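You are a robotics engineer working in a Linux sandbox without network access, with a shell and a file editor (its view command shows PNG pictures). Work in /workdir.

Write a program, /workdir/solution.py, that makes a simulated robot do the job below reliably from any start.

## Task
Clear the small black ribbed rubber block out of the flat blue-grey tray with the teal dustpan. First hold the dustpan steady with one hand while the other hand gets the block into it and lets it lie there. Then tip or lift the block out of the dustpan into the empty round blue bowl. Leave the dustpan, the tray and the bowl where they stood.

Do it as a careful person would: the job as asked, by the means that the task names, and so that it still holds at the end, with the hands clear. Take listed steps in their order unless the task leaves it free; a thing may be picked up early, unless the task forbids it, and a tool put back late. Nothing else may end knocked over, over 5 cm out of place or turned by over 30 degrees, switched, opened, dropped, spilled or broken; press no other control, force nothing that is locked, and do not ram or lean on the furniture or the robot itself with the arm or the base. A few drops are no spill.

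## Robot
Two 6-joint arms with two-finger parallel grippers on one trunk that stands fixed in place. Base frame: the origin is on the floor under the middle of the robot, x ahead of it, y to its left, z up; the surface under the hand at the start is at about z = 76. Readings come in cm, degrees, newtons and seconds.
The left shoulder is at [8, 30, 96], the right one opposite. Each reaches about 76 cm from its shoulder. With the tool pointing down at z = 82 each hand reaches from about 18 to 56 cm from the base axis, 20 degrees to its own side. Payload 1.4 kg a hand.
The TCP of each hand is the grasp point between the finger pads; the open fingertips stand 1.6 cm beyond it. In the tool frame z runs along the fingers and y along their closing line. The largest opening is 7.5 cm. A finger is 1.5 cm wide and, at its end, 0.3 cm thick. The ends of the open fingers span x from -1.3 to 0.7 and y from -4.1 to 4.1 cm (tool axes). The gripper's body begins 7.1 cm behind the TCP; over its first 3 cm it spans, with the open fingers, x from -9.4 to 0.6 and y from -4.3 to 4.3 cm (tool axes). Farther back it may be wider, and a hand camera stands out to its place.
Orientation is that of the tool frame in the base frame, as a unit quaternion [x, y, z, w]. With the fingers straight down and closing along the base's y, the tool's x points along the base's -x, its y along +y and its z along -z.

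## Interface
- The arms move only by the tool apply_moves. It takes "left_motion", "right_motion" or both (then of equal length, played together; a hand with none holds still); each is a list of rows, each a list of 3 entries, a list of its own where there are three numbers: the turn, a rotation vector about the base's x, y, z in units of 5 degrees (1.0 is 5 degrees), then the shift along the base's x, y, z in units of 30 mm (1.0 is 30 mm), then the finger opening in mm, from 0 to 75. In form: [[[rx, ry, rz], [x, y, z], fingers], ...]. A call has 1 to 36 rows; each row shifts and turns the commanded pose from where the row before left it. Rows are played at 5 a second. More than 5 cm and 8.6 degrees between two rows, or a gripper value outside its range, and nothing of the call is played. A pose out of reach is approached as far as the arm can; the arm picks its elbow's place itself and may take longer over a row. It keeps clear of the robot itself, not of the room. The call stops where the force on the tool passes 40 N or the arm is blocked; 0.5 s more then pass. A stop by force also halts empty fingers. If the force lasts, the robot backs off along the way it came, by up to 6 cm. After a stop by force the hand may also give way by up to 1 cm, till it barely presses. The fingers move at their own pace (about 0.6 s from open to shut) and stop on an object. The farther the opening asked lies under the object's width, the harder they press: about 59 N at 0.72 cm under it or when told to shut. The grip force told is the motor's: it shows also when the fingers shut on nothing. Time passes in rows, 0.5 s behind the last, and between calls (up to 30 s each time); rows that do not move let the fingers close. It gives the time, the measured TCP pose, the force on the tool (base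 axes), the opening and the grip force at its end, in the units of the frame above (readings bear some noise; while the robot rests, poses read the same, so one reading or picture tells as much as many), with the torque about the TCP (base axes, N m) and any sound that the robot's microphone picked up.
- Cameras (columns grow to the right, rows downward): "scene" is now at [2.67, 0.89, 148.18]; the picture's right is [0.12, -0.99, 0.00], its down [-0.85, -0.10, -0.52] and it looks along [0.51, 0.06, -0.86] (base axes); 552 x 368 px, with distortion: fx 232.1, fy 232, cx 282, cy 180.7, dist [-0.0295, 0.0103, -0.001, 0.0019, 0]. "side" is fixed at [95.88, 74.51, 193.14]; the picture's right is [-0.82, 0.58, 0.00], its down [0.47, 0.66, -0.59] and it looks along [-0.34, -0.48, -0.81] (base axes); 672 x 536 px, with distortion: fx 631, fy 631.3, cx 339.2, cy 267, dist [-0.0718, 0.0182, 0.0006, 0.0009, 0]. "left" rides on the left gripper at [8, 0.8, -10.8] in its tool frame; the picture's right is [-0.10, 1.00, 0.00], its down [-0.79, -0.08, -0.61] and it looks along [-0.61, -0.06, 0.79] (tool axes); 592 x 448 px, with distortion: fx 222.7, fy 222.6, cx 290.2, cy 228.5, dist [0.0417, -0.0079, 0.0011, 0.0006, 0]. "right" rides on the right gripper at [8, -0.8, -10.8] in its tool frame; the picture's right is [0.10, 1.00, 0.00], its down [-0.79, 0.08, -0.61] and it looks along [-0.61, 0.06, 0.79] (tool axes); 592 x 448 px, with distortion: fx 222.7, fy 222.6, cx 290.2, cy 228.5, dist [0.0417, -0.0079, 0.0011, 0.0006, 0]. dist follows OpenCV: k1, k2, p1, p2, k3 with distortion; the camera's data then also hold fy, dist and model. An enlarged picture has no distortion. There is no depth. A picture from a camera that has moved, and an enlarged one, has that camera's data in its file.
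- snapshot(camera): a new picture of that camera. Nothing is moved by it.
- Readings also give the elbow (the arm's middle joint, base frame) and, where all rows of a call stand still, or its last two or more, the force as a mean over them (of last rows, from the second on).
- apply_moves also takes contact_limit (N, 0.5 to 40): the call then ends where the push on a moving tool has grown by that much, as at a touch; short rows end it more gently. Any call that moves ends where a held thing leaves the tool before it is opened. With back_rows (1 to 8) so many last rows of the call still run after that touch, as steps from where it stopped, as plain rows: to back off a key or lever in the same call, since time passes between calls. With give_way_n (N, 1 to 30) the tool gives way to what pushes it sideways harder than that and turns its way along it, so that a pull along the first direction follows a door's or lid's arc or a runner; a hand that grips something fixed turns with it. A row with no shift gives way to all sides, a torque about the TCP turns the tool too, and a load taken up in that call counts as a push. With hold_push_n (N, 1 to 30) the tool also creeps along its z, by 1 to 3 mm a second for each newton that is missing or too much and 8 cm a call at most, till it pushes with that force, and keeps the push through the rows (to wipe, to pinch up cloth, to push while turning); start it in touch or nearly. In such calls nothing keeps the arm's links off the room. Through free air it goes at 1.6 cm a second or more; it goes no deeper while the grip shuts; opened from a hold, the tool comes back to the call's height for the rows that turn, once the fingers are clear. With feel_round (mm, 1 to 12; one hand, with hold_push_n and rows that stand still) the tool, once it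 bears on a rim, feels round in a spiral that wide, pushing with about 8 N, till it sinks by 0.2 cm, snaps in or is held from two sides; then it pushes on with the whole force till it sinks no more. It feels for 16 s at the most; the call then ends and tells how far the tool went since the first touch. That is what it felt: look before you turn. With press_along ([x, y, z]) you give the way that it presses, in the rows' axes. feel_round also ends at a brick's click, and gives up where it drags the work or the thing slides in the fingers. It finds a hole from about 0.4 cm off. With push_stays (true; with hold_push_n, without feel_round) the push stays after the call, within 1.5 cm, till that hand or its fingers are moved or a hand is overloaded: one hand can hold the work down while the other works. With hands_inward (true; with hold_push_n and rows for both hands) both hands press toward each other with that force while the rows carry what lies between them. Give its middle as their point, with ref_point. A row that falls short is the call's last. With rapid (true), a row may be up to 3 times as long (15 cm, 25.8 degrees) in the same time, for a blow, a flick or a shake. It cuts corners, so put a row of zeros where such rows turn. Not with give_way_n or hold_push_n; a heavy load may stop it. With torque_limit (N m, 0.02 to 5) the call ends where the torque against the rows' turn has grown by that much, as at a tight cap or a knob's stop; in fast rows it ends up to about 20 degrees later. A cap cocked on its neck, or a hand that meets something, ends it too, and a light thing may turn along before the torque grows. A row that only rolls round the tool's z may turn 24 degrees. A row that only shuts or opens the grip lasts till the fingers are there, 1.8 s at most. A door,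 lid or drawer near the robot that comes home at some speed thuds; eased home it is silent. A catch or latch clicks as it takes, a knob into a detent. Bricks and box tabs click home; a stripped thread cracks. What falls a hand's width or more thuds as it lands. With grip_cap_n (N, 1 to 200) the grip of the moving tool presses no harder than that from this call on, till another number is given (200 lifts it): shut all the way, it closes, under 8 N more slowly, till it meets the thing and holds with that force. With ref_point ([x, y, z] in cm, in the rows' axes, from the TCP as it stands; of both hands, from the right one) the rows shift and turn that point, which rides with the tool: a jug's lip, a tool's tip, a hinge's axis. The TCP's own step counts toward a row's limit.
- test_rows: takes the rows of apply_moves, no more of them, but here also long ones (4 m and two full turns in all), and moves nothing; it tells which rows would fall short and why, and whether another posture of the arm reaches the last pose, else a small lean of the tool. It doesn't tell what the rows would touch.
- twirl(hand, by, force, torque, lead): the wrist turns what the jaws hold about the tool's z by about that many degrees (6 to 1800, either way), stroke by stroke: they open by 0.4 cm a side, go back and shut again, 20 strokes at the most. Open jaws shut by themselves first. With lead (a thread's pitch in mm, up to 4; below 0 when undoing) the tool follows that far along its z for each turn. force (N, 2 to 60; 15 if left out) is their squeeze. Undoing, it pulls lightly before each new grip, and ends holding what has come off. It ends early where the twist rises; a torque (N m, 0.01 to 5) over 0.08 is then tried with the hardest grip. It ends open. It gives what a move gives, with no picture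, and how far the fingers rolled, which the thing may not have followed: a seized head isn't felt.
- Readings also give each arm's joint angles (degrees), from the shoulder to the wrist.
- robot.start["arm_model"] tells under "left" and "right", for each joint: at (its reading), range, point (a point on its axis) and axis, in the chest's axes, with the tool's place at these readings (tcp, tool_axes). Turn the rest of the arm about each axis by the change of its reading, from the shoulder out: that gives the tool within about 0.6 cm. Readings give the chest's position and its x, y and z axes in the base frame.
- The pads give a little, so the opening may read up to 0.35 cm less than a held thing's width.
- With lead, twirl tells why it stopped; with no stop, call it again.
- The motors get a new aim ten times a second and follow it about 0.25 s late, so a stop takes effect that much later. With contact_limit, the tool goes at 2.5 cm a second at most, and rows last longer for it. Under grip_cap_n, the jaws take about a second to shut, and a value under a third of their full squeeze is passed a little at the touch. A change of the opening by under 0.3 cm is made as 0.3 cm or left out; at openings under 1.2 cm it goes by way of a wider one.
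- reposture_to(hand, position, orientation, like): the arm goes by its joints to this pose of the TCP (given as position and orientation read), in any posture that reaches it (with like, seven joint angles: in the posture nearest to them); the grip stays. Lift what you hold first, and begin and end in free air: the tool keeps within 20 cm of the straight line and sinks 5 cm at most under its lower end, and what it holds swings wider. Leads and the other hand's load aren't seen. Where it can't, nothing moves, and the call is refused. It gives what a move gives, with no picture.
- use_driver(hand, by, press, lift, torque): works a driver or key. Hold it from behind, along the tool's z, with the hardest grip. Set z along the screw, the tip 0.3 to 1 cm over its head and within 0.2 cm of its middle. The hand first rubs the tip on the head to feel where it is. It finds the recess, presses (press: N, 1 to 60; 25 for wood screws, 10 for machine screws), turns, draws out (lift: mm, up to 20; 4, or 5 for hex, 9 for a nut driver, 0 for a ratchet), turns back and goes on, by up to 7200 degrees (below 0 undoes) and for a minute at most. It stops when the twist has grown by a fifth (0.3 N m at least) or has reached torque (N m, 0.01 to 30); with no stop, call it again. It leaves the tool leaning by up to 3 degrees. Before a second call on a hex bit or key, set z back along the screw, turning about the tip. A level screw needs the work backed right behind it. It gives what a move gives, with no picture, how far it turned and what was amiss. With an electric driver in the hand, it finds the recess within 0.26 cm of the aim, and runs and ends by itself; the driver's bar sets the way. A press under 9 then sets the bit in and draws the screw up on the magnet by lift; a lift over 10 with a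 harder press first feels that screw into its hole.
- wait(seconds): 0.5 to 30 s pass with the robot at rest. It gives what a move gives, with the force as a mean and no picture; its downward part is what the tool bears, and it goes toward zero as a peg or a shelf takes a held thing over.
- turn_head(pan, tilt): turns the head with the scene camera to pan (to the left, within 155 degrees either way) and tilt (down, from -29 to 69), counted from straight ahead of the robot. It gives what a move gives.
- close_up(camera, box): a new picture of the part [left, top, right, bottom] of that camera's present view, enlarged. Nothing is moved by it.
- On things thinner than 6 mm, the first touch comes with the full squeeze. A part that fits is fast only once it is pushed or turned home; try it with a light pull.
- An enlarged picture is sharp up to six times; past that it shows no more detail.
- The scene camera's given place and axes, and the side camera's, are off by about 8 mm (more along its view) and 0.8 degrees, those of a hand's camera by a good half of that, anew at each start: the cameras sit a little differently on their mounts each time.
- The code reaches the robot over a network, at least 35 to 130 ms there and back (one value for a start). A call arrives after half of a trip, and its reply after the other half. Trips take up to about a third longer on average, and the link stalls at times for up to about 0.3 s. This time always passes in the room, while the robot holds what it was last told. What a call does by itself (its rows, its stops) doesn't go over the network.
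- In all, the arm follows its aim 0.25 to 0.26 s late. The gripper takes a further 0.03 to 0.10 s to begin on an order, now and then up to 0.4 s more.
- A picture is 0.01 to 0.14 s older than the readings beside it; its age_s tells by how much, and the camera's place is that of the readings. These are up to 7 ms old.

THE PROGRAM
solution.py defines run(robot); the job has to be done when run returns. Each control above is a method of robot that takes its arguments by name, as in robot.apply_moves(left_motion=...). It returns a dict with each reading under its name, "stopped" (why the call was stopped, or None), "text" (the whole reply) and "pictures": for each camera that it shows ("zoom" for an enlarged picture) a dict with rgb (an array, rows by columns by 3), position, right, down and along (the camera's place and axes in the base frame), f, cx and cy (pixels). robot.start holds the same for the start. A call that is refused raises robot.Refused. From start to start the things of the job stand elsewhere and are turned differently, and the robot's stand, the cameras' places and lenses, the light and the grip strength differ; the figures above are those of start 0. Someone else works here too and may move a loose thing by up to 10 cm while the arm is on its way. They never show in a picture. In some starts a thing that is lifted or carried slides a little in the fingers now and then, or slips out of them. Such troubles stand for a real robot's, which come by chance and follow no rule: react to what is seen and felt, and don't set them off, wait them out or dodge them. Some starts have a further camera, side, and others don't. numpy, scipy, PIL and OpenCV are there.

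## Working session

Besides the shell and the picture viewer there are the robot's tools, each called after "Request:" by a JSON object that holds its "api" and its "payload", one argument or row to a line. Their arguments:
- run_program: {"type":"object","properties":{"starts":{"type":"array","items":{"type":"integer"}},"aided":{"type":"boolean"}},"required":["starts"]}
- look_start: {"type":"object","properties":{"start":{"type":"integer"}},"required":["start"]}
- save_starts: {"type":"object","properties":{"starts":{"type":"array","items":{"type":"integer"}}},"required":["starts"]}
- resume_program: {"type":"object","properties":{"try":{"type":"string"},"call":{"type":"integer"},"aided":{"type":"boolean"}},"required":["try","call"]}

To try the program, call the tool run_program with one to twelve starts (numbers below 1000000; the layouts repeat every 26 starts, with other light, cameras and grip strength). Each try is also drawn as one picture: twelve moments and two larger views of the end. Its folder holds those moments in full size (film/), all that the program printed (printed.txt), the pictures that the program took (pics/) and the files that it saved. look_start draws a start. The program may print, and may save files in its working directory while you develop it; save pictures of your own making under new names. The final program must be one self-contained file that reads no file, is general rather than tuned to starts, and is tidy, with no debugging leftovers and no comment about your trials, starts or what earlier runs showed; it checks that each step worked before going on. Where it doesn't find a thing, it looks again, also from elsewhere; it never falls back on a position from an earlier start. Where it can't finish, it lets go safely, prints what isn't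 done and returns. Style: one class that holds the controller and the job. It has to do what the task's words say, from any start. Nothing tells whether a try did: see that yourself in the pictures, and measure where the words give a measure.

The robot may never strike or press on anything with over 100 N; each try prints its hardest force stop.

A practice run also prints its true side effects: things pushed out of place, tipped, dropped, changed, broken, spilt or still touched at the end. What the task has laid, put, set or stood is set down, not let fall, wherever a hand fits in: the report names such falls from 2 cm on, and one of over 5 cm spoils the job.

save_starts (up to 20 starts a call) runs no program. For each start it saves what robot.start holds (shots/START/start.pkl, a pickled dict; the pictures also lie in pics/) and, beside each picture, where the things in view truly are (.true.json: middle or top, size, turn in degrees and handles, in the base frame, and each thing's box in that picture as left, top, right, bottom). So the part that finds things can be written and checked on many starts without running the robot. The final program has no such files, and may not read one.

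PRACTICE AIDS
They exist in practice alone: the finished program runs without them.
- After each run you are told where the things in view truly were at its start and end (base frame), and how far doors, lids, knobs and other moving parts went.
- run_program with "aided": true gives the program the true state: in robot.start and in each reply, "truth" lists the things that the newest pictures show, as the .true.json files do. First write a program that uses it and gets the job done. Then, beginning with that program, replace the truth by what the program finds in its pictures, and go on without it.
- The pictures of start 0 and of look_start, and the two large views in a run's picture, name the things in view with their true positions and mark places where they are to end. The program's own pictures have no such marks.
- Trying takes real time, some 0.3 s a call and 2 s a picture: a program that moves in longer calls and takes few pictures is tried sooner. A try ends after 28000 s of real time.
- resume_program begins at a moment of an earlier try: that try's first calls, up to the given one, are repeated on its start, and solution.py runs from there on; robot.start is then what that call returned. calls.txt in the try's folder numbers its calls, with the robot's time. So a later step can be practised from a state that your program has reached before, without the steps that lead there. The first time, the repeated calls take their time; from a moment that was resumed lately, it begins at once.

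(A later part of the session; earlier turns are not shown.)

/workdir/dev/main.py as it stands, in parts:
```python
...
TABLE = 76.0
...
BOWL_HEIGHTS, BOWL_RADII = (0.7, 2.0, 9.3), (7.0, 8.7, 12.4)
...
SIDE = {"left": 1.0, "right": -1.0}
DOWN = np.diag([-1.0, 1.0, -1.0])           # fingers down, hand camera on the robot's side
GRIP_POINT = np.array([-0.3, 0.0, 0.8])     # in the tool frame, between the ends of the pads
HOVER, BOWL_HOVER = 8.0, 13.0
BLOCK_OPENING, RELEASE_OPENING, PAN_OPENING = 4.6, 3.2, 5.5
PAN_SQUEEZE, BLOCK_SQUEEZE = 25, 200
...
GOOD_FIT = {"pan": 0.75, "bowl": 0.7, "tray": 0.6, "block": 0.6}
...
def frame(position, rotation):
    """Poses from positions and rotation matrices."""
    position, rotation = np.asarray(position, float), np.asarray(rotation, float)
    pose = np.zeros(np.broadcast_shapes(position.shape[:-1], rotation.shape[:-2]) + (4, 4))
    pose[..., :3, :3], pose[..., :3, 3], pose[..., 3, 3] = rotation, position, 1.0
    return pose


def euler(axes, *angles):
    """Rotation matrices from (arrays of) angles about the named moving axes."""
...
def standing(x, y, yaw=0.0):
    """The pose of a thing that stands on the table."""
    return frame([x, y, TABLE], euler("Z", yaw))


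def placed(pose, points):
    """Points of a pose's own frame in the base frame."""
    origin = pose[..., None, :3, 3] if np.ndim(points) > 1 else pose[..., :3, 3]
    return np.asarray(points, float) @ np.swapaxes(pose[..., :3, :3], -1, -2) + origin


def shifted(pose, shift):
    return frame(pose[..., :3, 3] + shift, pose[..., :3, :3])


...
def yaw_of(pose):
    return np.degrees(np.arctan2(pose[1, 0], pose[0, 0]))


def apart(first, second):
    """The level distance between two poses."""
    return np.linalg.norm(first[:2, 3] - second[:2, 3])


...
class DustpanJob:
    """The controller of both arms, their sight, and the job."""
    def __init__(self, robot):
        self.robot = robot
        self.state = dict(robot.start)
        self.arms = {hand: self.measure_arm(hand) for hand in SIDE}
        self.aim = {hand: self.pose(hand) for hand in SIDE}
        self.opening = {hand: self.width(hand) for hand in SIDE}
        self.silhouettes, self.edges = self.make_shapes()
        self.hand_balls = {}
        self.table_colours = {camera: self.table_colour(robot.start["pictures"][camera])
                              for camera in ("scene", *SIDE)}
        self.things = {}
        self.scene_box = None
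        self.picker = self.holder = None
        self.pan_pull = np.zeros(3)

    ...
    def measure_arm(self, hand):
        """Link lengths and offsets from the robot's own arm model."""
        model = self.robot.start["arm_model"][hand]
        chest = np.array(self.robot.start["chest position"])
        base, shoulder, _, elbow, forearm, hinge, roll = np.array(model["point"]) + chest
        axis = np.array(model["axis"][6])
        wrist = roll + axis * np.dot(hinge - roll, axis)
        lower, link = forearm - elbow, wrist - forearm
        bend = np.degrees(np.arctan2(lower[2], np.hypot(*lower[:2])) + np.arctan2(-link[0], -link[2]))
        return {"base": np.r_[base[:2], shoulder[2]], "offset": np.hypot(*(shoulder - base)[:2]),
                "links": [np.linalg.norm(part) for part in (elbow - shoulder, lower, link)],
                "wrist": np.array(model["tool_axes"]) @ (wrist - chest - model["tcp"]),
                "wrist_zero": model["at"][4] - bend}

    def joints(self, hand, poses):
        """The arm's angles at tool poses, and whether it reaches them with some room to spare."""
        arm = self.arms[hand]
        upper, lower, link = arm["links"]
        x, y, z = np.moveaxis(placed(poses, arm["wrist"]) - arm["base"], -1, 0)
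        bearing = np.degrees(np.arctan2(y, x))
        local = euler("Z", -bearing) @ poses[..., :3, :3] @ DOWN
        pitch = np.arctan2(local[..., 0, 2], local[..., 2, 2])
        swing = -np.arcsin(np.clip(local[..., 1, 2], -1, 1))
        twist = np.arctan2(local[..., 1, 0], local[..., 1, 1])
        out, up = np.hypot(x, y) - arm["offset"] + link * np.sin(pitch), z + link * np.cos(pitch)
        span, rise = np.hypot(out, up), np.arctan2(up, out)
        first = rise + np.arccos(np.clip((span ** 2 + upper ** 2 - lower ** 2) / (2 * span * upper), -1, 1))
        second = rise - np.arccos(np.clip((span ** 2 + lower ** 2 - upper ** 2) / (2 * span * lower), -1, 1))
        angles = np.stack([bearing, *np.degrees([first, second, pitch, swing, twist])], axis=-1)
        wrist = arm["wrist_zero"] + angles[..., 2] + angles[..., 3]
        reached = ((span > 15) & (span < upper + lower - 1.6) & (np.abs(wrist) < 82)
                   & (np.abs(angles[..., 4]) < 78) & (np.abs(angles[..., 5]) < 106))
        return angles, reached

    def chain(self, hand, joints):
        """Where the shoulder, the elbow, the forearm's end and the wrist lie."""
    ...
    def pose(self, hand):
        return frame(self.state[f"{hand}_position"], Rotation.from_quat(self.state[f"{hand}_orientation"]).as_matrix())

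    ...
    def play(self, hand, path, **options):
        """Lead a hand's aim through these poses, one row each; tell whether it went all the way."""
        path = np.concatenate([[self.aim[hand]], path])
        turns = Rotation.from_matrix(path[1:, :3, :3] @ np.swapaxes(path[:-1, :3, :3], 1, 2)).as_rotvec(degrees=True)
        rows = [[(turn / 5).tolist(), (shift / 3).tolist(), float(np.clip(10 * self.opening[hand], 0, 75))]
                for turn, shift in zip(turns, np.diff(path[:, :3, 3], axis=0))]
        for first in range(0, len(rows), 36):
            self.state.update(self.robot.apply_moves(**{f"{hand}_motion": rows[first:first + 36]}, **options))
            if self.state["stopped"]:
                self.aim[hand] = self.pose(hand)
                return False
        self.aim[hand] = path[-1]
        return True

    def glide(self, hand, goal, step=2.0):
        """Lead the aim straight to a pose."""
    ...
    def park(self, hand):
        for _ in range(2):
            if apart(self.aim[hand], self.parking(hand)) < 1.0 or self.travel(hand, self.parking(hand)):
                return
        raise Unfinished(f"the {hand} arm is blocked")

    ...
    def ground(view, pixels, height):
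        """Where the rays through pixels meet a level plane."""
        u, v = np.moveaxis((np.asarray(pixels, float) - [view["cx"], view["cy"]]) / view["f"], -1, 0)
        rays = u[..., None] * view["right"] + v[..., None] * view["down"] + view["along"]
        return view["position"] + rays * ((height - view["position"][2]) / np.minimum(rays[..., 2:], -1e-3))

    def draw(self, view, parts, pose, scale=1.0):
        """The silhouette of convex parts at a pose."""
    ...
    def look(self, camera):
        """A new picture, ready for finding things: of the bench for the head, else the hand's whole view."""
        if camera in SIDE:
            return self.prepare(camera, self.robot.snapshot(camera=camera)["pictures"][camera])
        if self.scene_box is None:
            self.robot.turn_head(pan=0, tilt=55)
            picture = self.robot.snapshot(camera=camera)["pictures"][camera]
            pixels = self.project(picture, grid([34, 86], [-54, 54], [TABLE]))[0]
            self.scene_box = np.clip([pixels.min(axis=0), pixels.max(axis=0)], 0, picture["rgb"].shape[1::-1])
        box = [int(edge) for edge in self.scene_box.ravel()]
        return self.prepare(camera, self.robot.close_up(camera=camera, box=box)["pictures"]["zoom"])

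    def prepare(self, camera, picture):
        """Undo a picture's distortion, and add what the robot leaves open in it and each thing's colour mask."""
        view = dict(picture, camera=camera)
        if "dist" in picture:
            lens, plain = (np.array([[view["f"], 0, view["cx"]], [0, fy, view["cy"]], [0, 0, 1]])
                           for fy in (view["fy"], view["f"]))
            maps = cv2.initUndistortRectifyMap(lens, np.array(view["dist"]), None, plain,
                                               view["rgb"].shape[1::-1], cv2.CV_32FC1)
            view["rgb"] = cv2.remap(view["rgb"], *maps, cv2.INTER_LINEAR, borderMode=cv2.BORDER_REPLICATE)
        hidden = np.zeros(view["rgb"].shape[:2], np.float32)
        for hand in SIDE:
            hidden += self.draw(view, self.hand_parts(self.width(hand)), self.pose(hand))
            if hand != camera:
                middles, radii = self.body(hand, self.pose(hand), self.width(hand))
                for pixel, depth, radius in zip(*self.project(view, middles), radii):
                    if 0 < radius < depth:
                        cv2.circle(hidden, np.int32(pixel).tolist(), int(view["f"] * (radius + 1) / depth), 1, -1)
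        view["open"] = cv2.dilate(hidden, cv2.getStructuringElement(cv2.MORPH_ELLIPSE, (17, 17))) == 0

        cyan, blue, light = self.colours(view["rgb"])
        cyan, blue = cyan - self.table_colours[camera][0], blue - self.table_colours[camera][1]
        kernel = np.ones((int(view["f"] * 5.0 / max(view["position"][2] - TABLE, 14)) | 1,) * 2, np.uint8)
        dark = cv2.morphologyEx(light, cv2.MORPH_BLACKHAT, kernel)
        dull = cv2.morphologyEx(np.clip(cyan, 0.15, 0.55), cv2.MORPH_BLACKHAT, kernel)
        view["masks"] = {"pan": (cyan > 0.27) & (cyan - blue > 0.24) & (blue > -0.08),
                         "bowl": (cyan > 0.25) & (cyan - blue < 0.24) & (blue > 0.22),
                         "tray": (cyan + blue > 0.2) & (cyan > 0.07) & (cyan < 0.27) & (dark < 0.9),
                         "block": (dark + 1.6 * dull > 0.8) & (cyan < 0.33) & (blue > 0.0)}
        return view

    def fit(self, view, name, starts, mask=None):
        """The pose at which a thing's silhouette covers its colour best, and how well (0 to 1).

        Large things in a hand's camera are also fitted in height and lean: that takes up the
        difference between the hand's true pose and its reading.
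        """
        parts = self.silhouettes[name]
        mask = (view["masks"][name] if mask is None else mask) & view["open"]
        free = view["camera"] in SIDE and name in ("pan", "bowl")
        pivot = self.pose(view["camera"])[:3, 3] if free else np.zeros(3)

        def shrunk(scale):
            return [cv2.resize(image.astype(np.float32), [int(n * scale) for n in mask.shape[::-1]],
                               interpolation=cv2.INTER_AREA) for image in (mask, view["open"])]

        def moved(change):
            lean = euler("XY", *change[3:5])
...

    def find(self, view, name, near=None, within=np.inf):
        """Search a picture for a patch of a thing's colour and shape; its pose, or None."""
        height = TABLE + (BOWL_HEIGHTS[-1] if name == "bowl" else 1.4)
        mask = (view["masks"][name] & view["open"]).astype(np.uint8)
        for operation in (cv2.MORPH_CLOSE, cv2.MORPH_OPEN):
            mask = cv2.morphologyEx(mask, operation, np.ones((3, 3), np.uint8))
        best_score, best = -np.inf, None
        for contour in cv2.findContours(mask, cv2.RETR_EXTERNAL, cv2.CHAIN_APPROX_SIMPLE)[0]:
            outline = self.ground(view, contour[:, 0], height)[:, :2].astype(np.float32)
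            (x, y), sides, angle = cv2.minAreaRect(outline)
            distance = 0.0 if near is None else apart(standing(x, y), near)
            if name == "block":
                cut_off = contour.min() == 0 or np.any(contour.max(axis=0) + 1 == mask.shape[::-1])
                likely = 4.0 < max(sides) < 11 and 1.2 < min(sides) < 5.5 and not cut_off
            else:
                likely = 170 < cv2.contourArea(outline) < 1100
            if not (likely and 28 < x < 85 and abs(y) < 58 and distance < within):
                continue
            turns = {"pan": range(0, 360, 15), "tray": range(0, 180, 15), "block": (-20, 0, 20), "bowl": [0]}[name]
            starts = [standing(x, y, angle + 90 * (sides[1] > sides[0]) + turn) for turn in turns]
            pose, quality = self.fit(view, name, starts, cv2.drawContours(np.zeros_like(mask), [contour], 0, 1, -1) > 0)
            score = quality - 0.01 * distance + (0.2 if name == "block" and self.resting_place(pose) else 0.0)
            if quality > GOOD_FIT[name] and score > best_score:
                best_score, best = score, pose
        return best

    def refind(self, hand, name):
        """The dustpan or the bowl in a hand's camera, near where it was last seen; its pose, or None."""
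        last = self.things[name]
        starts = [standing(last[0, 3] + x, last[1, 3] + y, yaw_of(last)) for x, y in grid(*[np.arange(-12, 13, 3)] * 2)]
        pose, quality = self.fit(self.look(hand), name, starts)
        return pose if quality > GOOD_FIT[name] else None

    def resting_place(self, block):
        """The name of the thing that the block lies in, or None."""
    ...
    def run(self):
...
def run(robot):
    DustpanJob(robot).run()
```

View /workdir/runs/008_start2/film.png

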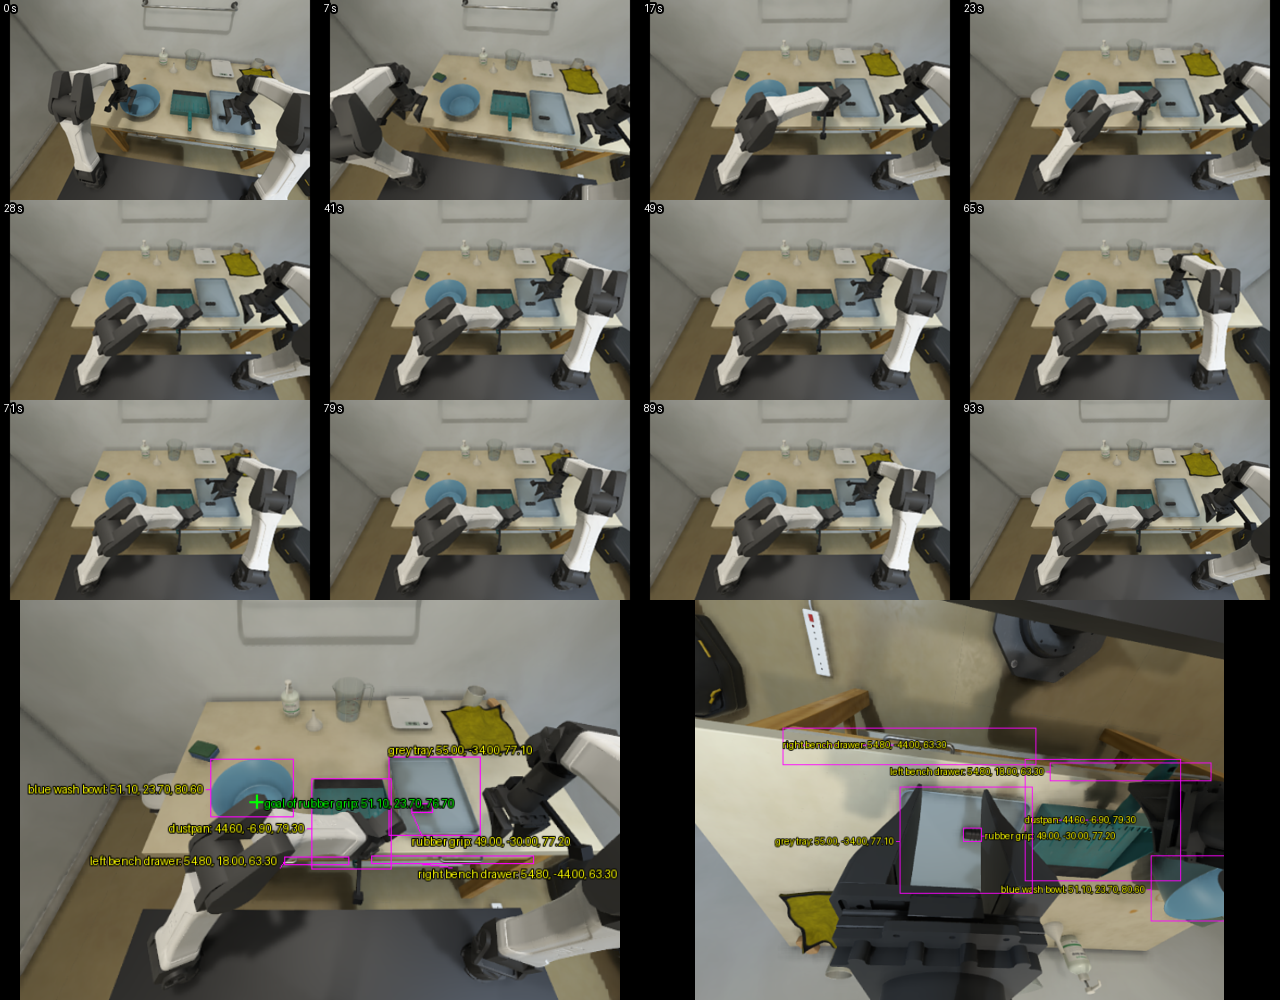

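```bash
cd /workdir && grep -m1 -o "NOTE.*" runs/008_start2/log.txt; cat > dev/vt.py <<'EOF'
import sys,pickle,os
sys.path.insert(0,'/workdir/dev')
from main import *
class R: pass
_start={}
def load(path):
    d=pickle.load(open(path,'rb')); run=os.path.dirname(path); s=int(run.split('start')[-1])
    r=R(); r.start=dict(d['state']); r.start['arm_model']=d['arm_model']
    import json
    from PIL import Image
    pics={}
    for c in ('scene','left','right'):
        m=json.load(open(f'{run}/pics/000_{c}.json')); p={k:(np.array(v) if isinstance(v,list) else v) for k,v in m.items()}
        p['rgb']=np.array(Image.open(f'{run}/pics/000_{c}.png').convert('RGB')); pics[c]=p
    r.start['pictures']=pics
    j=DustpanJob(r); j.things=d.get('things',{})
    v=j.prepare(d['args']['camera'],d['pic'])
    return j,v,d
def overlay(j,v,name,pose=None):
    im=v['rgb'].copy(); 
    def edge(m,c):
        cs=cv2.findContours(m.astype(np.uint8),cv2.RETR_LIST,cv2.CHAIN_APPROX_NONE)[0]; cv2.drawContours(im,cs,-1,c,1)
    edge(v['open'],(255,255,0)); edge(v['masks'][name]&v['open'],(255,0,0))
    if pose is not None: edge(j.draw(v,j.silhouettes[name],pose)>0,(0,255,0))
    return im
if __name__=='__main__':
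    name=sys.argv[1]; ims=[]
    for p in sys.argv[2:]:
        j,v,d=load(p); pose=j.find(v,name,j.things.get(name),14)
        print(p,None if pose is None else (pose[:3,3].round(1),round(yaw_of(pose))), d['truth'].get(name,{}).get('centre'))
        ims.append(cv2.resize(overlay(j,v,name,pose),(592,448)))
    while len(ims)%2: ims.append(ims[0]*0)
    cv2.imwrite('/tmp/o.png',np.vstack([np.hstack(ims[i:i+2]) for i in range(0,len(ims),2)])[...,::-1])
EOF
cat runs/008_start2/pics/000_left.json | head -c 600; python dev/vt.py block runs/008_start2/shot_0{19,21,37,23}.pkl
```

```text
NOTE left hand out of reach, approached as far as the arm can=row 13 (row 13: the arm would meet the robot's body; short by 0.8 cm and 0.0 degrees)
{"position": [31.85, 30.89, 99.26], "right": [0.1022, 0.9948, 0.0081], "down": [0.7853, -0.0856, 0.6132], "along": [0.6107, -0.0563, -0.7899], "f": 222.7, "cx": 290.2, "cy": 228.5, "fy": 222.6, "dist": [0.0417, -0.0079, 0.0011, 0.0006, 0], "model": "radial", "age_s": 0.026}runs/008_start2/shot_019.pkl (array([ 50. , -30.9,  76. ]), 84) [49.0, -30.0, 77.2]
runs/008_start2/shot_021.pkl None [49.0, -30.0, 77.2]
runs/008_start2/shot_037.pkl (array([ 49.9, -29.5,  76. ]), 89) [49.0, -30.0, 77.2]
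runs/008_start2/shot_023.pkl (array([ 48.4, -31.1,  76. ]), 90) [49.0, -30.0, 77.2]
```

View /tmp/o.png

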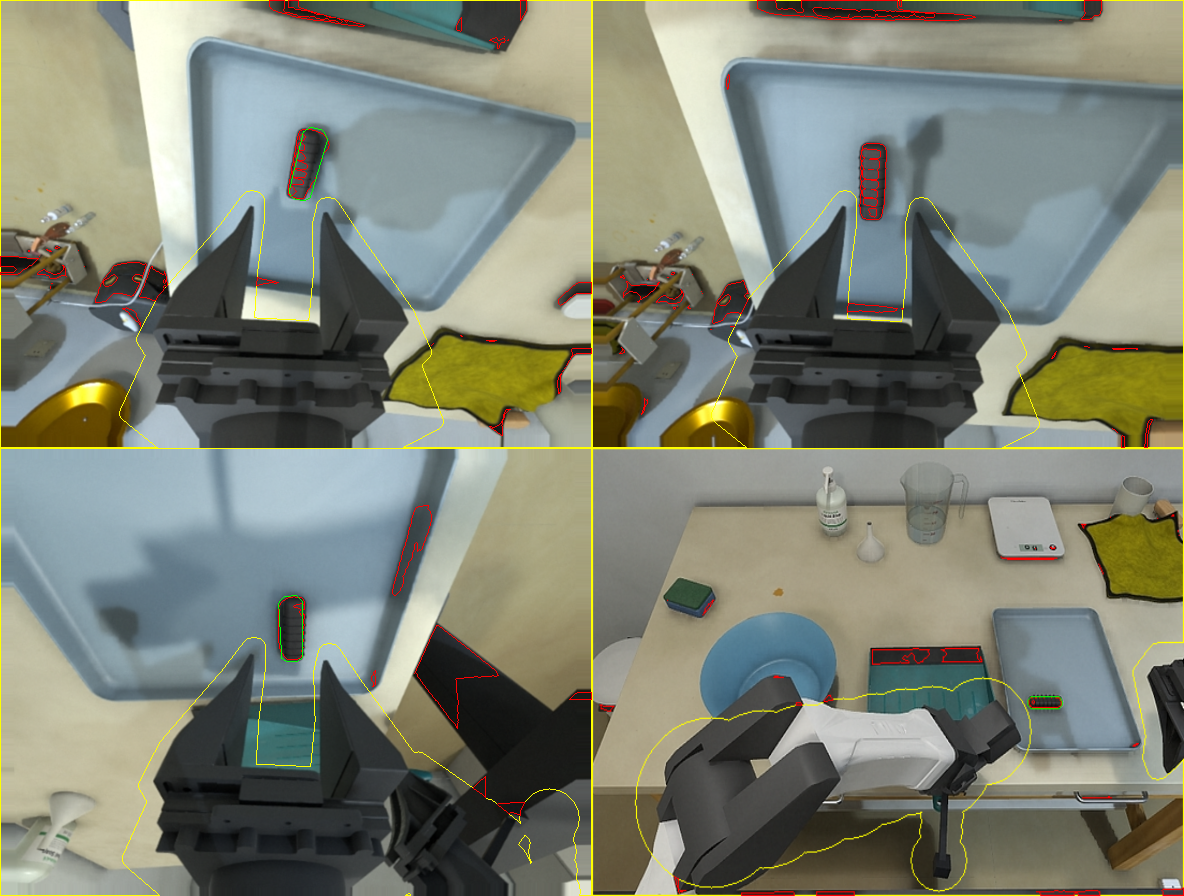

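```bash
cd /workdir && cat dev/main.py > solution.py && cat >> solution.py <<'EOF'

def run(robot):
    j=DustpanJob(robot)
    for hand in SIDE:
        j.glide(hand, shifted(j.aim[hand], [0, 0, 6.0])); j.park(hand)
    import re
    first=True
    def rows(path):
        turns = Rotation.from_matrix(path[1:, :3, :3] @ np.swapaxes(path[:-1, :3, :3], 1, 2)).as_rotvec(degrees=True)
        return [[(t/5).tolist(),(s/3).tolist(),20.0] for t,s in zip(turns,np.diff(path[:,:3,3],axis=0))]
    for y in (-12,-8,0,8):
      for yaw,pitch in ((0,-40),(0,-30),(0,-15),(0,0),(-45,0),(-90,0)):
        R=euler("ZXY",yaw,0,pitch)@DOWN
        path=np.array([j.aim['left'],frame([42,20,90],R)]+[frame([x,y,81],R) for x in np.arange(42,11,-1.0)])
        r=robot.test_rows(left_motion=rows(path))
        if first: print(r); first=False
        m=re.search(r'row (\d+)',r['text'])
        if m:
            k=int(m.group(1)); P=path[k]; q=j.joints('left',P)[0]; ch=j.chain('left',q)
            print(y,yaw,pitch,'tcp',P[:3,3],'cam',placed(P,[8,.8,-10.8]).round(1),'fore',ch[2].round(1),'wrist',ch[3].round(1),q.round(0),r['text'][m.start():][:70].replace('\n',' '))
        else: print(y,yaw,pitch,'ok')
EOF
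```

```text
(no output)
```

Request:
{"api": "run_program", "payload": {
  "starts": [2],
  "aided": true
}}

```text
start 2: the program ran to its end; ended at 9 s after 28 calls; force stops 0; side effects: none; picture: runs/009_start2/film.png
truly, at the start (base frame, cm): dustpan middle [52.2, -8.0, 79.2], turned 0.0 degrees; rubber grip middle [49.0, -30.0, 77.2], turned -90.0 degrees; dustpan top [56.0, -8.0, 76.5], turned 0.0 degrees; blue wash bowl middle [51.1, 23.7, 80.6], turned -50.0 degrees; grey tray middle [55.0, -34.0, 77.1], turned -90.0 degrees; left bench drawer middle [54.8, 18.0, 63.3], slid to 0.0 (shut 0.0, open 31.0); right bench drawer middle [54.8, -44.0, 63.3], slid to 0.0 (shut 0.0, open 31.0); sponge middle [75.0, 48.0, 77.6]
truly, at the end (base frame, cm): dustpan middle [52.2, -8.0, 79.2], turned 0.0 degrees; rubber grip middle [49.0, -30.0, 77.2], turned -90.0 degrees; dustpan top [56.0, -8.0, 76.5], turned 0.0 degrees; blue wash bowl middle [51.1, 23.7, 80.6], turned -50.0 degrees; grey tray middle [55.0, -34.0, 77.1], turned -90.0 degrees; right bench drawer middle [54.8, -44.0, 63.3], slid to 0.0 (shut 0.0, open 31.0)
truly, parts that move: left bench drawer slides from 0 (shut) to 310 (open) mm: 0 at the start, 0 to 0 on the way, 0 at the end; right bench drawer slides from 0 (shut) to 310 (open) mm: 0 at the start, 0 to 0 on the way, 0 at the end
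rist [ 40.3 -10.3  97.2] [-50.  10.  10.   0.  -0. -40.] row 2, 3, 4, 5, 23, 24, 25, 26, 27, 28, 29, 30, 31, 32 (row 2: joint 4
0 0 -40 tcp [31.  0. 81.] cam [17.9  0.8 84.1] fore [ 22.2   2.5 103.4] wrist [23.7  0.  96.6] [-59.  65. -41. -23.  34.  52.] row 13, 14, 15, 16, 17, 18, 19, 20, 21, 22, 23, 24, 25, 26, 27, 28, 29
0 0 -30 tcp [29.  0. 81.] cam [16.7  0.8 86.4] fore [ 23.4   1.8 104.7] wrist [24.5  0.  97.6] [-58.  65. -37. -17.  25.  55.] row 15, 16, 17, 18, 19, 20, 21, 22, 23, 24, 25, 26, 27, 28, 29, 30, 31
0 0 -15 tcp [18.  0. 81.] cam [ 7.5  0.8 89.4] fore [ 17.7   0.7 105.6] wrist [17.9  0.  98.2] [-68.  69. -37.  -6.  14.  68.] row 26, 27, 28, 29, 30, 31, 32 (row 26: the arm would meet the robot's
0 0 0 tcp [16.  0. 81.] cam [ 8.   0.8 91.8] fore [ 20.4   0.  105. ] wrist [20.4  0.  97.6] [-64.  65. -36.   0.  -0.  64.] row 28, 29, 30, 31, 32 (row 28: the arm would meet the robot's body; s
0 -45 0 tcp [20.  0. 81.] cam [14.9  6.2 91.8] fore [ 23.1  -3.1 105. ] wrist [23.1 -3.1 97.6] [-63.  58. -32.   0.  -0.  18.] row 24, 25, 26, 27, 28, 29, 30, 31, 32 (row 24: the arm would meet the
0 -90 0 tcp [22.  0. 81.] cam [22.8  8.  91.8] fore [ 22.   -4.4 105. ] wrist [22.  -4.4 97.6] [-65.  57. -31.   0.  -0. -25.] row 22, 23, 24, 25, 26, 27, 28, 29, 30, 31, 32 (row 22: the arm would 
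8 0 -40 tcp [31.  8. 81.] cam [17.9  8.8 84.1] fore [ 21.5  10.7 103.1] wrist [23.7  8.  96.6] [-51.  77. -48. -28.  30.  44.] row 13, 14, 15, 16, 17, 18, 19, 20, 21, 22, 23, 24, 25, 26, 27, 28, 29
8 0 -30 tcp [29.  8. 81.] cam [16.7  8.8 86.4] fore [ 22.8  10.  104.5] wrist [24.5  8.  97.6] [-50.  77. -43. -20.  22.  46.] row 15, 16, 17, 18, 19, 20, 21, 22, 23, 24, 25, 26, 27, 28, 29, 30, 31
8 0 -15 tcp [18.  8. 81.] cam [ 7.5  8.8 89.4] fore [ 17.5   8.8 105.5] wrist [17.9  8.  98.2] [-61.  83. -41.  -7.  13.  61.] row 26, 27, 28, 29, 30, 31, 32 (row 26: the arm would meet the robot's
8 0 0 tcp [16.  8. 81.] cam [ 8.   8.8 91.8] fore [ 20.4   8.  105. ] wrist [20.4  8.  97.6] [-57.  78. -42.   0.  -0.  57.] row 28, 29, 30, 31, 32 (row 28: the arm would meet the robot's body; s
8 -45 0 tcp [20.  8. 81.] cam [14.9 14.2 91.8] fore [ 23.1   4.9 105. ] wrist [23.1  4.9 97.6] [-56.  71. -39.   0.  -0.  11.] row 24, 25, 26, 27, 28, 29, 30, 31, 32 (row 24: the arm would meet the
8 -90 0 tcp [22.  8. 81.] cam [22.8 16.  91.8] fore [ 22.    3.6 105. ] wrist [22.   3.6 97.6] [-59.  70. -39.   0.  -0. -31.] row 22, 23, 24, 25, 26, 27, 28, 29, 30, 31, 32 (row 22: the arm would
```

```bash
cd /workdir && head -c 5000 runs/009_start2/printed.txt | cut -c1-900 | head -20
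```

```text
{'stopped': None, 'text': "left hand would fall short: row 13, 14, 15, 16, 17, 18, 19, 20, 21, 22, 23, 24, 25, 26, 27, 28, 29, 30, 31, 32 (row 13: the arm would meet the robot's body; short by 1.1 cm and 0.0 degrees; no clear posture reaches the last pose from here)", 'left hand would fall short': "row 13, 14, 15, 16, 17, 18, 19, 20, 21, 22, 23, 24, 25, 26, 27, 28, 29, 30, 31, 32 (row 13: the arm would meet the robot's body; short by 1.1 cm and 0.0 degrees; no clear posture reaches the last pose from here)", 'truth': [{'name': 'dustpan', 'centre': [52.2, -8.0, 79.2], 'size': [34.3, 24.5, 6.4], 'yaw': 0.0, 'tilt': 0, 'foot_top_z': [76.0, 82.4], 'handles': [[40.3, -8.0, 80.9]]}, {'name': 'rubber grip', 'centre': [49.0, -30.0, 77.2], 'size': [6.6, 2.1, 1.6], 'yaw': -90.0, 'tilt': 0, 'foot_top_z': [76.4, 78.0]}, {'name': 'dustpan', 'top': [56.0, -8.0, 76.5], 'size': [14.3, 20.2], 'yaw': 0.0}
-12 0 -40 tcp [ 31. -12.  81.] cam [ 17.9 -11.2  84.1] fore [ 22.8  -9.9 103.6] wrist [ 23.7 -12.   96.6] [-67.  45. -26. -18.  36.  61.] row 13, 14, 15, 16, 17, 18, 19, 20, 21, 22, 23, 24, 25, 26, 27, 28, 29
-12 0 -30 tcp [ 29. -12.  81.] cam [ 16.7 -11.2  86.4] fore [ 23.8 -10.5 104.8] wrist [ 24.5 -12.   97.6] [-66.  44. -22. -13.  27.  63.] row 15, 16, 17, 18, 19, 20, 21, 22, 23, 24, 25, 26, 27, 28, 29, 30, 31
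-12 0 -15 tcp [ 42. -12.  81.] cam [ 31.5 -11.2  89.4] fore [ 40.3 -10.1 105.3] wrist [ 41.2 -11.1  98. ] [-49.  10.  10. -10.  11.  48.] row 2, 3, 27, 28, 29, 30, 31, 32 (row 2: the arm can't take that pose 
-12 0 0 tcp [ 42. -12.  81.] cam [ 34.  -11.2  91.8] fore [ 42.7  -8.2 104.2] wrist [42.7 -8.2 96.8] [-46.   9.   9.   0.  -0.  46.] row 2, 3, 4, 5, 6, 7, 8, 9, 28, 29, 30, 31, 32 (row 2: joint 4 at its 
-12 -45 0 tcp [ 42. -12.  81.] cam [36.9 -5.8 91.8] fore [ 40.7 -10.1 104. ] wrist [ 40.7 -10.1  96.6] [-49.   9.   9.   0.  -0.   4.] row 2, 3, 4, 5, 6, 7, 8, 9, 10, 11, 12, 13, 24, 25, 26, 27, 28, 29, 30
-12 -90 0 tcp [ 42. -12.  81.] cam [42.8 -4.  91.8] fore [ 38.5 -11.9 104.1] wrist [ 38.5 -11.9  96.7] [-52.   9.   9.   0.  -0. -38.] row 2, 3, 4, 5, 6, 7, 8, 9, 10, 11, 12, 22, 23, 24, 25, 26, 27, 28, 29
-8 0 -40 tcp [31. -8. 81.] cam [17.9 -7.2 84.1] fore [ 22.6  -5.8 103.5] wrist [23.7 -8.  96.6] [-65.  53. -32. -20.  36.  59.] row 13, 14, 15, 16, 17, 18, 19, 20, 21, 22, 23, 24, 25, 26, 27, 28, 29
-8 0 -30 tcp [29. -8. 81.] cam [16.7 -7.2 86.4] fore [ 23.7  -6.4 104.8] wrist [24.5 -8.  97.6] [-64.  52. -28. -14.  27.  61.] row 15, 16, 17, 18, 19, 20, 21, 22, 23, 24, 25, 26, 27, 28, 29, 30, 31
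-8 0 -15 tcp [17. -8. 81.] cam [ 6.5 -7.2 89.4] fore [ 16.8  -7.5 105.6] wrist [16.9 -8.  98.2] [-74.  56. -29.  -4.  14.  73.] row 27, 28, 29, 30, 31, 32 (row 27: the arm would meet the robot's bod
-8 0 0 tcp [42. -8. 81.] cam [34.  -7.2 91.8] fore [ 44.5  -6.2 104.6] wrist [44.5 -6.2 97.2] [-43.  10.  10.   0.  -0.  43.] row 2, 3, 4, 5, 28, 29, 30, 31, 32 (row 2: joint 4 at its end (1 is at
-8 -45 0 tcp [42. -8. 81.] cam [36.9 -1.8 91.8] fore [ 42.5  -8.4 104.4] wrist [42.5 -8.4 97. ] [-46.   9.   9.   0.  -0.   1.] row 2, 3, 4, 5, 6, 7, 24, 25, 26, 27, 28, 29, 30, 31, 32 (row 2: joint
-8 -90 0 tcp [42. -8. 81.] cam [42.8  0.  91.8] fore [ 40.3 -10.3 104.6] wrist [ 40.3 -10.3  97.2] [-50.  10.  10.   0.  -0. -40.] row 2, 3, 4, 5, 23, 24, 25, 26, 27, 28, 29, 30, 31, 32 (row 2: joint 4
0 0 -40 tcp [31.  0. 81.] cam [17.9  0.8 84.1] fore [ 22.2   2.5 103.4] wrist [23.7  0.  96.6] [-59.  65. -41. -23.  34.  52.] row 13, 14, 15, 16, 17, 18, 19, 20, 21, 22, 23, 24, 25, 26, 27, 28, 29
0 0 -30 tcp [29.  0. 81.] cam [16.7  0.8 86.4] fore [ 23.4   1.8 104.7] wrist [24.5  0.  97.6] [-58.  65. -37. -17.  25.  55.] row 15, 16, 17, 18, 19, 20, 21, 22, 23, 24, 25, 26, 27, 28, 29, 30, 31
0 0 -15 tcp [18.  0. 81.] cam [ 7.5  0.8 89.4] fore [ 17.7   0.7 105.6] wrist [17.9  0.  98.2] [-68.  69. -37.  -6.  14.  68.] row 26, 27, 28, 29, 30, 31, 32 (row 26: the arm would meet the robot's
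0 0 0 tcp [16.  0. 81.] cam [ 8.   0.8 91.8] fore [ 20.4   0.  105. ] wrist [20.4  0.  97.6] [-64.  65. -36.   0.  -0.  64.] row 28, 29, 30, 31, 32 (row 28: the arm would meet the robot's body; s
0 -45 0 tcp [20.  0. 81.] cam [14.9  6.2 91.8] fore [ 23.1  -3.1 105. ] wrist [23.1 -3.1 97.6] [-63.  58. -32.   0.  -0.  18.] row 24, 25, 26, 27, 28, 29, 30, 31, 32 (row 24: the arm would meet the
0 -90 0 tcp [22.  0. 81.] cam [22.8  8.  91.8] fore [ 22.   -4.4 105. ] wrist [22.  -4.4 97.6] [-65.  57. -31.   0.  -0. -25.] row 22, 23, 24, 25, 26, 27, 28, 29, 30, 31, 32 (row 22: the arm would 
8 0 -
```

```bash
cd /workdir && python - <<'EOF'
s=open('dev/main.py').read()
def rep(a,b,n=1):
    global s
    assert s.count(a)==n,(a,s.count(a)); s=s.replace(a,b)
rep('''HOVER, BOWL_HOVER = 8.0, 13.0
''','''HAND_CAMERA = np.array([8.0, 0.0, -10.8])
TRUNK_FRONT = 21.0              # the hand cameras stay ahead of this
HOVER, BOWL_HOVER = 8.0, 13.0
''')
rep('''                   & (np.abs(angles[..., 4]) < 78) & (np.abs(angles[..., 5]) < 106))
''','''                   & (np.abs(angles[..., 4]) < 78) & (np.abs(angles[..., 5]) < 106)
                   & (placed(poses, HAND_CAMERA)[..., 0] > TRUNK_FRONT))
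''')
rep('''            self.state.update(self.robot.apply_moves(**{f"{hand}_motion": rows[first:first + 36]}, **options))
            if self.state["stopped"]:
''','''            reply = self.robot.apply_moves(**{f"{hand}_motion": rows[first:first + 36]}, **options)
            self.state.update(reply)
            if reply["stopped"] or "out of reach" in reply["text"]:
''')
rep('''        view["masks"] = {"pan": (cyan > 0.27) & (cyan - blue > 0.24) & (blue > -0.08),
                         "bowl": (cyan > 0.25) & (cyan - blue < 0.24) & (blue > 0.22),
                         "tray": (cyan + blue > 0.2) & (cyan > 0.07) & (cyan < 0.27) & (dark < 0.9),
                         "block": (dark + 1.6 * dull > 0.8) & (cyan < 0.33) & (blue > 0.0)}
''','''        view["black"] = dark + 1.6 * dull
        view["masks"] = {"pan": [(cyan > 0.27) & (cyan - blue > 0.24) & (blue > -0.08)],
                         "bowl": [(cyan > 0.25) & (cyan - blue < 0.24) & (blue > 0.22)],
                         "tray": [(cyan + blue > 0.2) & (cyan > 0.07) & (cyan < 0.27) & (dark < 0.9)],
                         "block": [(view["black"] > level) & (cyan < 0.36) for level in (0.4, 0.55, 0.75, 1.0)]}
''')
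rep('''    def fit(self, view, name, starts, mask=None):''','''    def fit(self, view, name, starts, mask):''')
rep('''        mask = (view["masks"][name] if mask is None else mask) & view["open"]
''','''        mask = mask & view["open"]
''')
a=s.index('    def find(self'); b=s.index('    def refind(')
s=s[:a]+'''    def patches(self, view, name):
        """The patches of a thing's colour that have about its size: a first guess at its pose, and the mask."""
        height = TABLE + (BOWL_HEIGHTS[-1] if name == "bowl" else 1.4)
        for mask in view["masks"][name]:
            mask = (mask & view["open"]).astype(np.uint8)
            for operation in (cv2.MORPH_CLOSE, cv2.MORPH_OPEN):
                mask = cv2.morphologyEx(mask, operation, np.ones((3, 3), np.uint8))
            for contour in cv2.findContours(mask, cv2.RETR_EXTERNAL, cv2.CHAIN_APPROX_SIMPLE)[0]:
                outline = self.ground(view, contour[:, 0], height)[:, :2].astype(np.float32)
                (x, y), sides, angle = cv2.minAreaRect(outline)
                if name == "block":
                    cut_off = contour.min() == 0 or np.any(contour.max(axis=0) + 1 == mask.shape[::-1])
                    likely = 4.0 < max(sides) < 11 and 1.2 < min(sides) < 5.5 and not cut_off
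                else:
                    likely = 170 < cv2.contourArea(outline) < 1100
                if likely and 28 < x < 85 and abs(y) < 58:
                    patch = cv2.drawContours(np.zeros_like(mask), [contour], 0, 1, -1) > 0
                    yield standing(x, y, angle + 90 * (sides[1] > sides[0])), patch

    def contrast(self, view, block):
        """How much blacker the block's silhouette is than nearly all that lies round it."""
        drawn = self.draw(view, self.silhouettes["block"], block).astype(np.uint8)
        gap = cv2.distanceTransform(1 - drawn, cv2.DIST_L2, 3) / np.sqrt(drawn.sum() + 1)
        inside, around = view["open"] & (drawn > 0), view["open"] & (gap > 0.1) & (gap < 0.3)
        if not (inside.any() and around.any()):
            return 0.0
        return np.median(view["black"][inside]) - np.percentile(view["black"][around], 85)

    def find(self, view, name, near=None, within=np.inf):
        """Search a picture for a patch of a thing's colour and shape; its pose, or None."""
        turns = {"pan": range(0, 360, 15), "tray": range(0, 180, 15), "block": (-20, 0, 20), "bowl": [0]}[name]
        best_score, best = -np.inf, None
        for guess, patch in self.patches(view, name):
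            distance = 0.0 if near is None else apart(guess, near)
            if distance > within:
                continue
            pose, quality = self.fit(view, name, [guess @ frame([0, 0, 0], euler("Z", turn)) for turn in turns], patch)
            score = quality - 0.01 * distance
            if name == "block":
                contrast = self.contrast(view, pose)
                quality *= contrast > 0.15
                score += 0.5 * min(contrast, 0.5) + 0.2 * bool(self.resting_place(pose))
            if quality > GOOD_FIT[name] and score > best_score:
                best_score, best = score, pose
        return best

'''+s[b:]
rep('''        pose, quality = self.fit(self.look(hand), name, starts)
''','''        view = self.look(hand)
        pose, quality = self.fit(view, name, starts, *view["masks"][name])
''')
open('dev/main.py','w').write(s)
EOF
sed -i "s/edge(v\['masks'\]\[name\]&v\['open'\],(255,0,0))/edge(v['masks'][name][len(v['masks'][name])\/\/2-(name=='block')]\&v['open'],(255,0,0))/" dev/vt.py
cat > dev/bt.py <<'EOF'
# block detection on all saved shots: candidates with quality/contrast
import sys,glob; sys.path.insert(0,'/workdir/dev')
from vt import *
for p in sys.argv[1:]:
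    d=pickle.load(open(p,'rb'))
    if d['call']=='snapshot' and d['args']['camera']=='scene': continue
    try: j,v,d=load(p)
    except Exception as e: print(p,'ERR',e); continue
    t=d['truth'].get('block',{}).get('centre'); good=[];bad=[]
    for g,patch in j.patches(v,'block'):
        pose,q=j.fit(v,'block',[g@frame([0,0,0],euler('Z',a)) for a in (-20,0,20)],patch); c=j.contrast(v,pose)
        if t and np.linalg.norm(pose[:2,3]-t[:2])<3.5: good.append(f'{q:.2f}/{c:.2f}')
        elif q>.55 and c>.05: bad.append(f'{pose[:2,3].round().astype(int).tolist()}{q:.2f}/{c:.2f}')
    print(p[5:],v['camera'],t and t[2],'GOOD',*good,'BAD',*bad)
EOF
python dev/bt.py runs/00[5-8]*/shot_*.pkl
```

```text
007_start0/shot_007.pkl scene 77.2 GOOD 0.84/0.70 0.92/0.72 0.80/0.70 BAD [29, 37]0.59/0.18
007_start0/shot_009.pkl left 77.2 GOOD 0.80/0.84 0.90/0.83 0.92/0.82 0.79/0.82 BAD [66, 5]0.86/0.59 [66, 5]0.77/0.59 [66, 5]0.71/0.59
007_start0/shot_011.pkl left 77.2 GOOD 0.76/0.91 0.86/0.87 0.92/0.87 0.87/0.86 BAD [66, 5]0.77/0.47 [66, 5]0.71/0.47 [59, 18]0.62/0.22
007_start0/shot_013.pkl left 77.2 GOOD 0.76/0.90 0.85/0.89 0.90/0.89 0.87/0.88 BAD [58, 18]0.56/0.26
007_start0/shot_016.pkl left 77.2 GOOD 0.78/1.02 0.84/1.03 0.91/1.04 0.92/1.05 BAD [32, 0]0.79/0.35 [32, -1]0.62/0.32
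007_start0/shot_018.pkl left 77.2 GOOD 0.75/1.02 0.84/1.03 0.92/1.04 0.92/1.04 BAD [32, 0]0.80/0.35 [32, 0]0.64/0.32 [61, 18]0.72/0.14
007_start0/shot_020.pkl right 77.2 GOOD 0.77/0.83 0.84/0.83 0.87/0.83 0.80/0.82 BAD [51, 20]0.64/0.24 [70, -12]0.69/0.28
007_start0/shot_023.pkl right 77.2 GOOD 0.66/0.49 0.70/0.60 0.78/0.85 0.79/0.79 BAD [59, -30]0.62/0.47 [59, -30]0.59/0.47 [39, -32]0.60/0.63
007_start0/shot_045.pkl right 77.2 GOOD 0.78/1.00 0.81/1.00 0.84/0.92 0.82/0.80 BAD [46, -9]0.59/0.13
007_start0/shot_048.pkl right 77.2 GOOD 0.92/1.08 0.95/1.09 0.94/1.10 0.78/1.07 BAD [52, -22]0.66/0.27 [48, -9]0.90/0.41 [52, -22]0.89/0.44 [47, -8]0.80/0.25
007_start0/shot_050.pkl right 84.2 GOOD BAD [53, -24]0.57/0.36 [70, -12]0.69/0.23
007_start2/shot_007.pkl scene 77.2 GOOD 0.85/0.72 0.95/0.71 0.86/0.70 BAD [29, 33]0.59/0.21 [41, 26]0.63/0.22
007_start2/shot_009.pkl left 77.2 GOOD 0.72/0.79 0.81/0.78 0.92/0.75 0.91/0.77 BAD [66, -1]0.84/0.60 [66, -1]0.82/0.63 [67, -1]0.65/0.63 [50, 12]0.56/0.22
007_start2/shot_011.pkl left 77.2 GOOD 0.68/0.84 0.76/0.85 0.85/0.85 BAD [51, -33]0.92/0.84
007_start2/shot_013.pkl left 77.2 GOOD 0.68/0.83 0.76/0.85 BAD [51, -33]0.84/0.83 [51, -33]0.93/0.82
007_start2/shot_017.pkl left 77.2 GOOD BAD
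007_start2/shot_019.pkl left 77.2 GOOD BAD [49, -24]0.56/0.47
007_start2/shot_021.pkl right 77.2 GOOD 0.78/0.84 0.83/0.83 0.86/0.83 0.71/0.79 BAD [47, -10]0.56/0.11 [68, -17]0.58/0.10
007_start2/shot_024.pkl right 77.2 GOOD 0.70/0.80 0.74/0.84 0.78/0.83 0.76/0.76 BAD [61, -39]0.64/0.38 [47, -10]0.56/0.16 [67, -16]0.73/0.17
007_start2/shot_046.pkl right 77.2 GOOD 0.74/0.92 0.76/0.97 0.82/0.86 0.79/0.86 BAD [35, -17]0.73/0.13 [67, -15]0.67/0.18
007_start2/shot_049.pkl right 77.3 GOOD 0.64/-0.60 0.89/1.00 0.93/1.01 0.92/1.03 BAD
007_start2/shot_051.pkl right 84.3 GOOD BAD [68, -17]0.60/0.10
007_start2/shot_053.pkl right 84.3 GOOD BAD [66, -16]0.86/0.68 [61, -21]0.69/0.06 [66, -16]0.85/0.68 [66, -16]0.63/0.61
007_start2/shot_056.pkl right 84.3 GOOD BAD [66, -16]0.77/0.63 [68, 0]0.78/0.83 [58, -7]0.88/0.45 [66, -16]0.76/0.63 [69, 0]0.73/0.84 [58, -7]0.88/0.45 [66, -16]0.72/0.63 [58, -6]0.91/0.51 [58, -6]0.91/0.50
007_start2/shot_059.pkl right 84.3 GOOD BAD [67, -17]0.91/0.61 [67, -3]0.98/0.81 [57, -7]0.90/1.14 [66, -17]0.91/0.61 [67, -3]0.97/0.81 [57, -7]0.90/1.14 [66, -17]0.90/0.61 [67, -4]0.86/0.81 [57, -7]0.90/1.14 [66, -16]0.73/0.60 [57, -7]0.88/1.17
007_start2/shot_064.pkl scene 77.2 GOOD 0.84/1.10 0.84/1.10 0.83/1.10 0.79/1.11 BAD [29, 33]0.60/0.19 [41, 26]0.63/0.21
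008_start2/shot_007.pkl scene 77.2 GOOD 0.91/0.68 0.92/0.69 0.84/0.66 BAD [29, 33]0.61/0.21 [73, 43]0.68/0.17
008_start2/shot_009.pkl left 77.2 GOOD BAD [51, -33]0.75/0.98 [62, 22]0.69/0.08 [52, -33]0.83/0.96 [52, -33]0.90/0.96
008_start2/shot_011.pkl left 77.2 GOOD BAD [52, -33]0.78/1.02 [52, -34]0.85/1.02
008_start2/shot_014.pkl left 77.2 GOOD BAD [58, -10]0.89/0.16 [57, -10]0.86/0.21 [57, -10]0.84/0.23 [54, -7]0.61/0.23
008_start2/shot_019.pkl right 77.2 GOOD 0.72/0.59 0.79/0.57 0.83/0.54 0.38/0.12 BAD [50, -47]0.67/0.53 [49, -47]0.56/0.52 [33, -49]0.79/0.26 [33, -50]0.78/0.28 [29, -48]0.61/0.10
008_start2/shot_021.pkl right 77.2 GOOD 0.86/0.57 0.93/0.55 0.64/0.54 0.19/0.36 BAD [49, -46]0.76/0.57 [49, -46]0.65/0.57 [33, -45]0.71/0.40
008_start2/shot_023.pkl scene 77.2 GOOD 0.93/0.70 0.93/0.69 0.86/0.70 BAD [47, 21]0.72/0.24 [49, 12]0.74/0.37 [49, 12]0.72/0.31 [73, 43]0.60/0.16 [59, -15]0.63/0.09
008_start2/shot_025.pkl right 77.2 GOOD 0.72/0.53 0.78/0.52 0.76/0.50 0.32/0.09 BAD [49, -47]0.67/0.53 [49, -47]0.57/0.53 [33, -49]0.80/0.24 [29, -48]0.61/0.05
008_start2/shot_027.pkl scene 77.2 GOOD 0.95/0.70 0.95/0.69 0.85/0.69 BAD [47, 21]0.74/0.24 [49, 12]0.74/0.37 [49, 12]0.71/0.30 [73, 43]0.58/0.16 [59, -15]0.61/0.08
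008_start2/shot_029.pkl right 77.2 GOOD 0.72/0.58 0.78/0.57 0.82/0.53 0.37/0.10 BAD [49, -47]0.67/0.53 [49, -47]0.57/0.52 [33, -49]0.78/0.21 [34, -50]0.77/0.25 [29, -48]0.62/0.06
008_start2/shot_031.pkl right 77.2 GOOD 0.84/0.59 0.91/0.57 0.81/0.54 0.20/0.32 BAD [49, -46]0.76/0.59 [49, -46]0.67/0.57 [33, -45]0.70/0.41
008_start2/shot_033.pkl scene 77.2 GOOD 0.91/0.70 0.95/0.70 0.79/0.72 BAD [47, 21]0.70/0.21 [49, 12]0.73/0.37 [48, 12]0.71/0.24 [73, 43]0.60/0.17 [59, -15]0.60/0.07
008_start2/shot_035.pkl right 77.2 GOOD 0.72/0.55 0.78/0.54 0.85/0.51 0.35/0.10 BAD [66, -49]0.56/0.06 [49, -47]0.68/0.53 [49, -47]0.57/0.52 [33, -49]0.80/0.19 [34, -49]0.74/0.28 [29, -48]0.62/0.09
008_start2/shot_037.pkl right 77.2 GOOD 0.78/0.78 0.83/0.78 0.85/0.78 0.46/0.78 BAD
008_start2/shot_039.pkl right 77.2 GOOD 0.85/0.67 0.93/0.64 0.90/0.63 0.19/0.46 BAD [50, -47]0.69/0.55 [50, -47]0.59/0.55 [34, -49]0.67/0.05 [31, -46]0.63/0.13
008_start2/shot_041.pkl scene 77.2 GOOD 0.90/0.65 0.94/0.69 0.80/0.73 BAD [47, 21]0.76/0.23 [49, 12]0.73/0.37 [49, 12]0.71/0.38 [73, 43]0.61/0.15 [59, -15]0.65/0.08
008_start2/shot_043.pkl right 77.2 GOOD 0.73/0.63 0.79/0.62 0.83/0.58 0.39/0.13 BAD [49, -47]0.67/0.52 [49, -47]0.57/0.52 [33, -49]0.81/0.27 [34, -49]0.77/0.28 [29, -48]0.62/0.08
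008_start2/shot_045.pkl right 77.2 GOOD 0.84/0.59 0.90/0.56 0.93/0.54 0.21/0.39 BAD [49, -46]0.76/0.57 [49, -47]0.65/0.56 [33, -45]0.64/0.38
008_start2/shot_047.pkl scene 77.2 GOOD 0.92/0.69 0.94/0.69 0.83/0.69 BAD [47, 21]0.80/0.23 [49, 12]0.72/0.37 [49, 12]0.72/0.39 [73, 43]0.59/0.15 [59, -15]0.62/0.08
008_start2/shot_049.pkl right 77.2 GOOD 0.73/0.62 0.79/0.60 0.84/0.56 0.39/0.14 BAD [49, -47]0.67/0.53 [49, -47]0.57/0.52 [33, -49]0.80/0.23 [34, -49]0.77/0.28
008_start2/shot_051.pkl right 77.2 GOOD 0.84/0.59 0.92/0.57 0.87/0.55 0.20/0.41 BAD [50, -46]0.76/0.57 [50, -47]0.64/0.56 [33, -45]0.62/0.39
008_start2/shot_053.pkl scene 77.2 GOOD 0.91/0.69 0.85/0.66 0.80/0.70 BAD [47, 21]0.80/0.24 [49, 12]0.73/0.38 [49, 12]0.71/0.36 [72, 43]0.63/0.16 [59, -15]0.61/0.06
```

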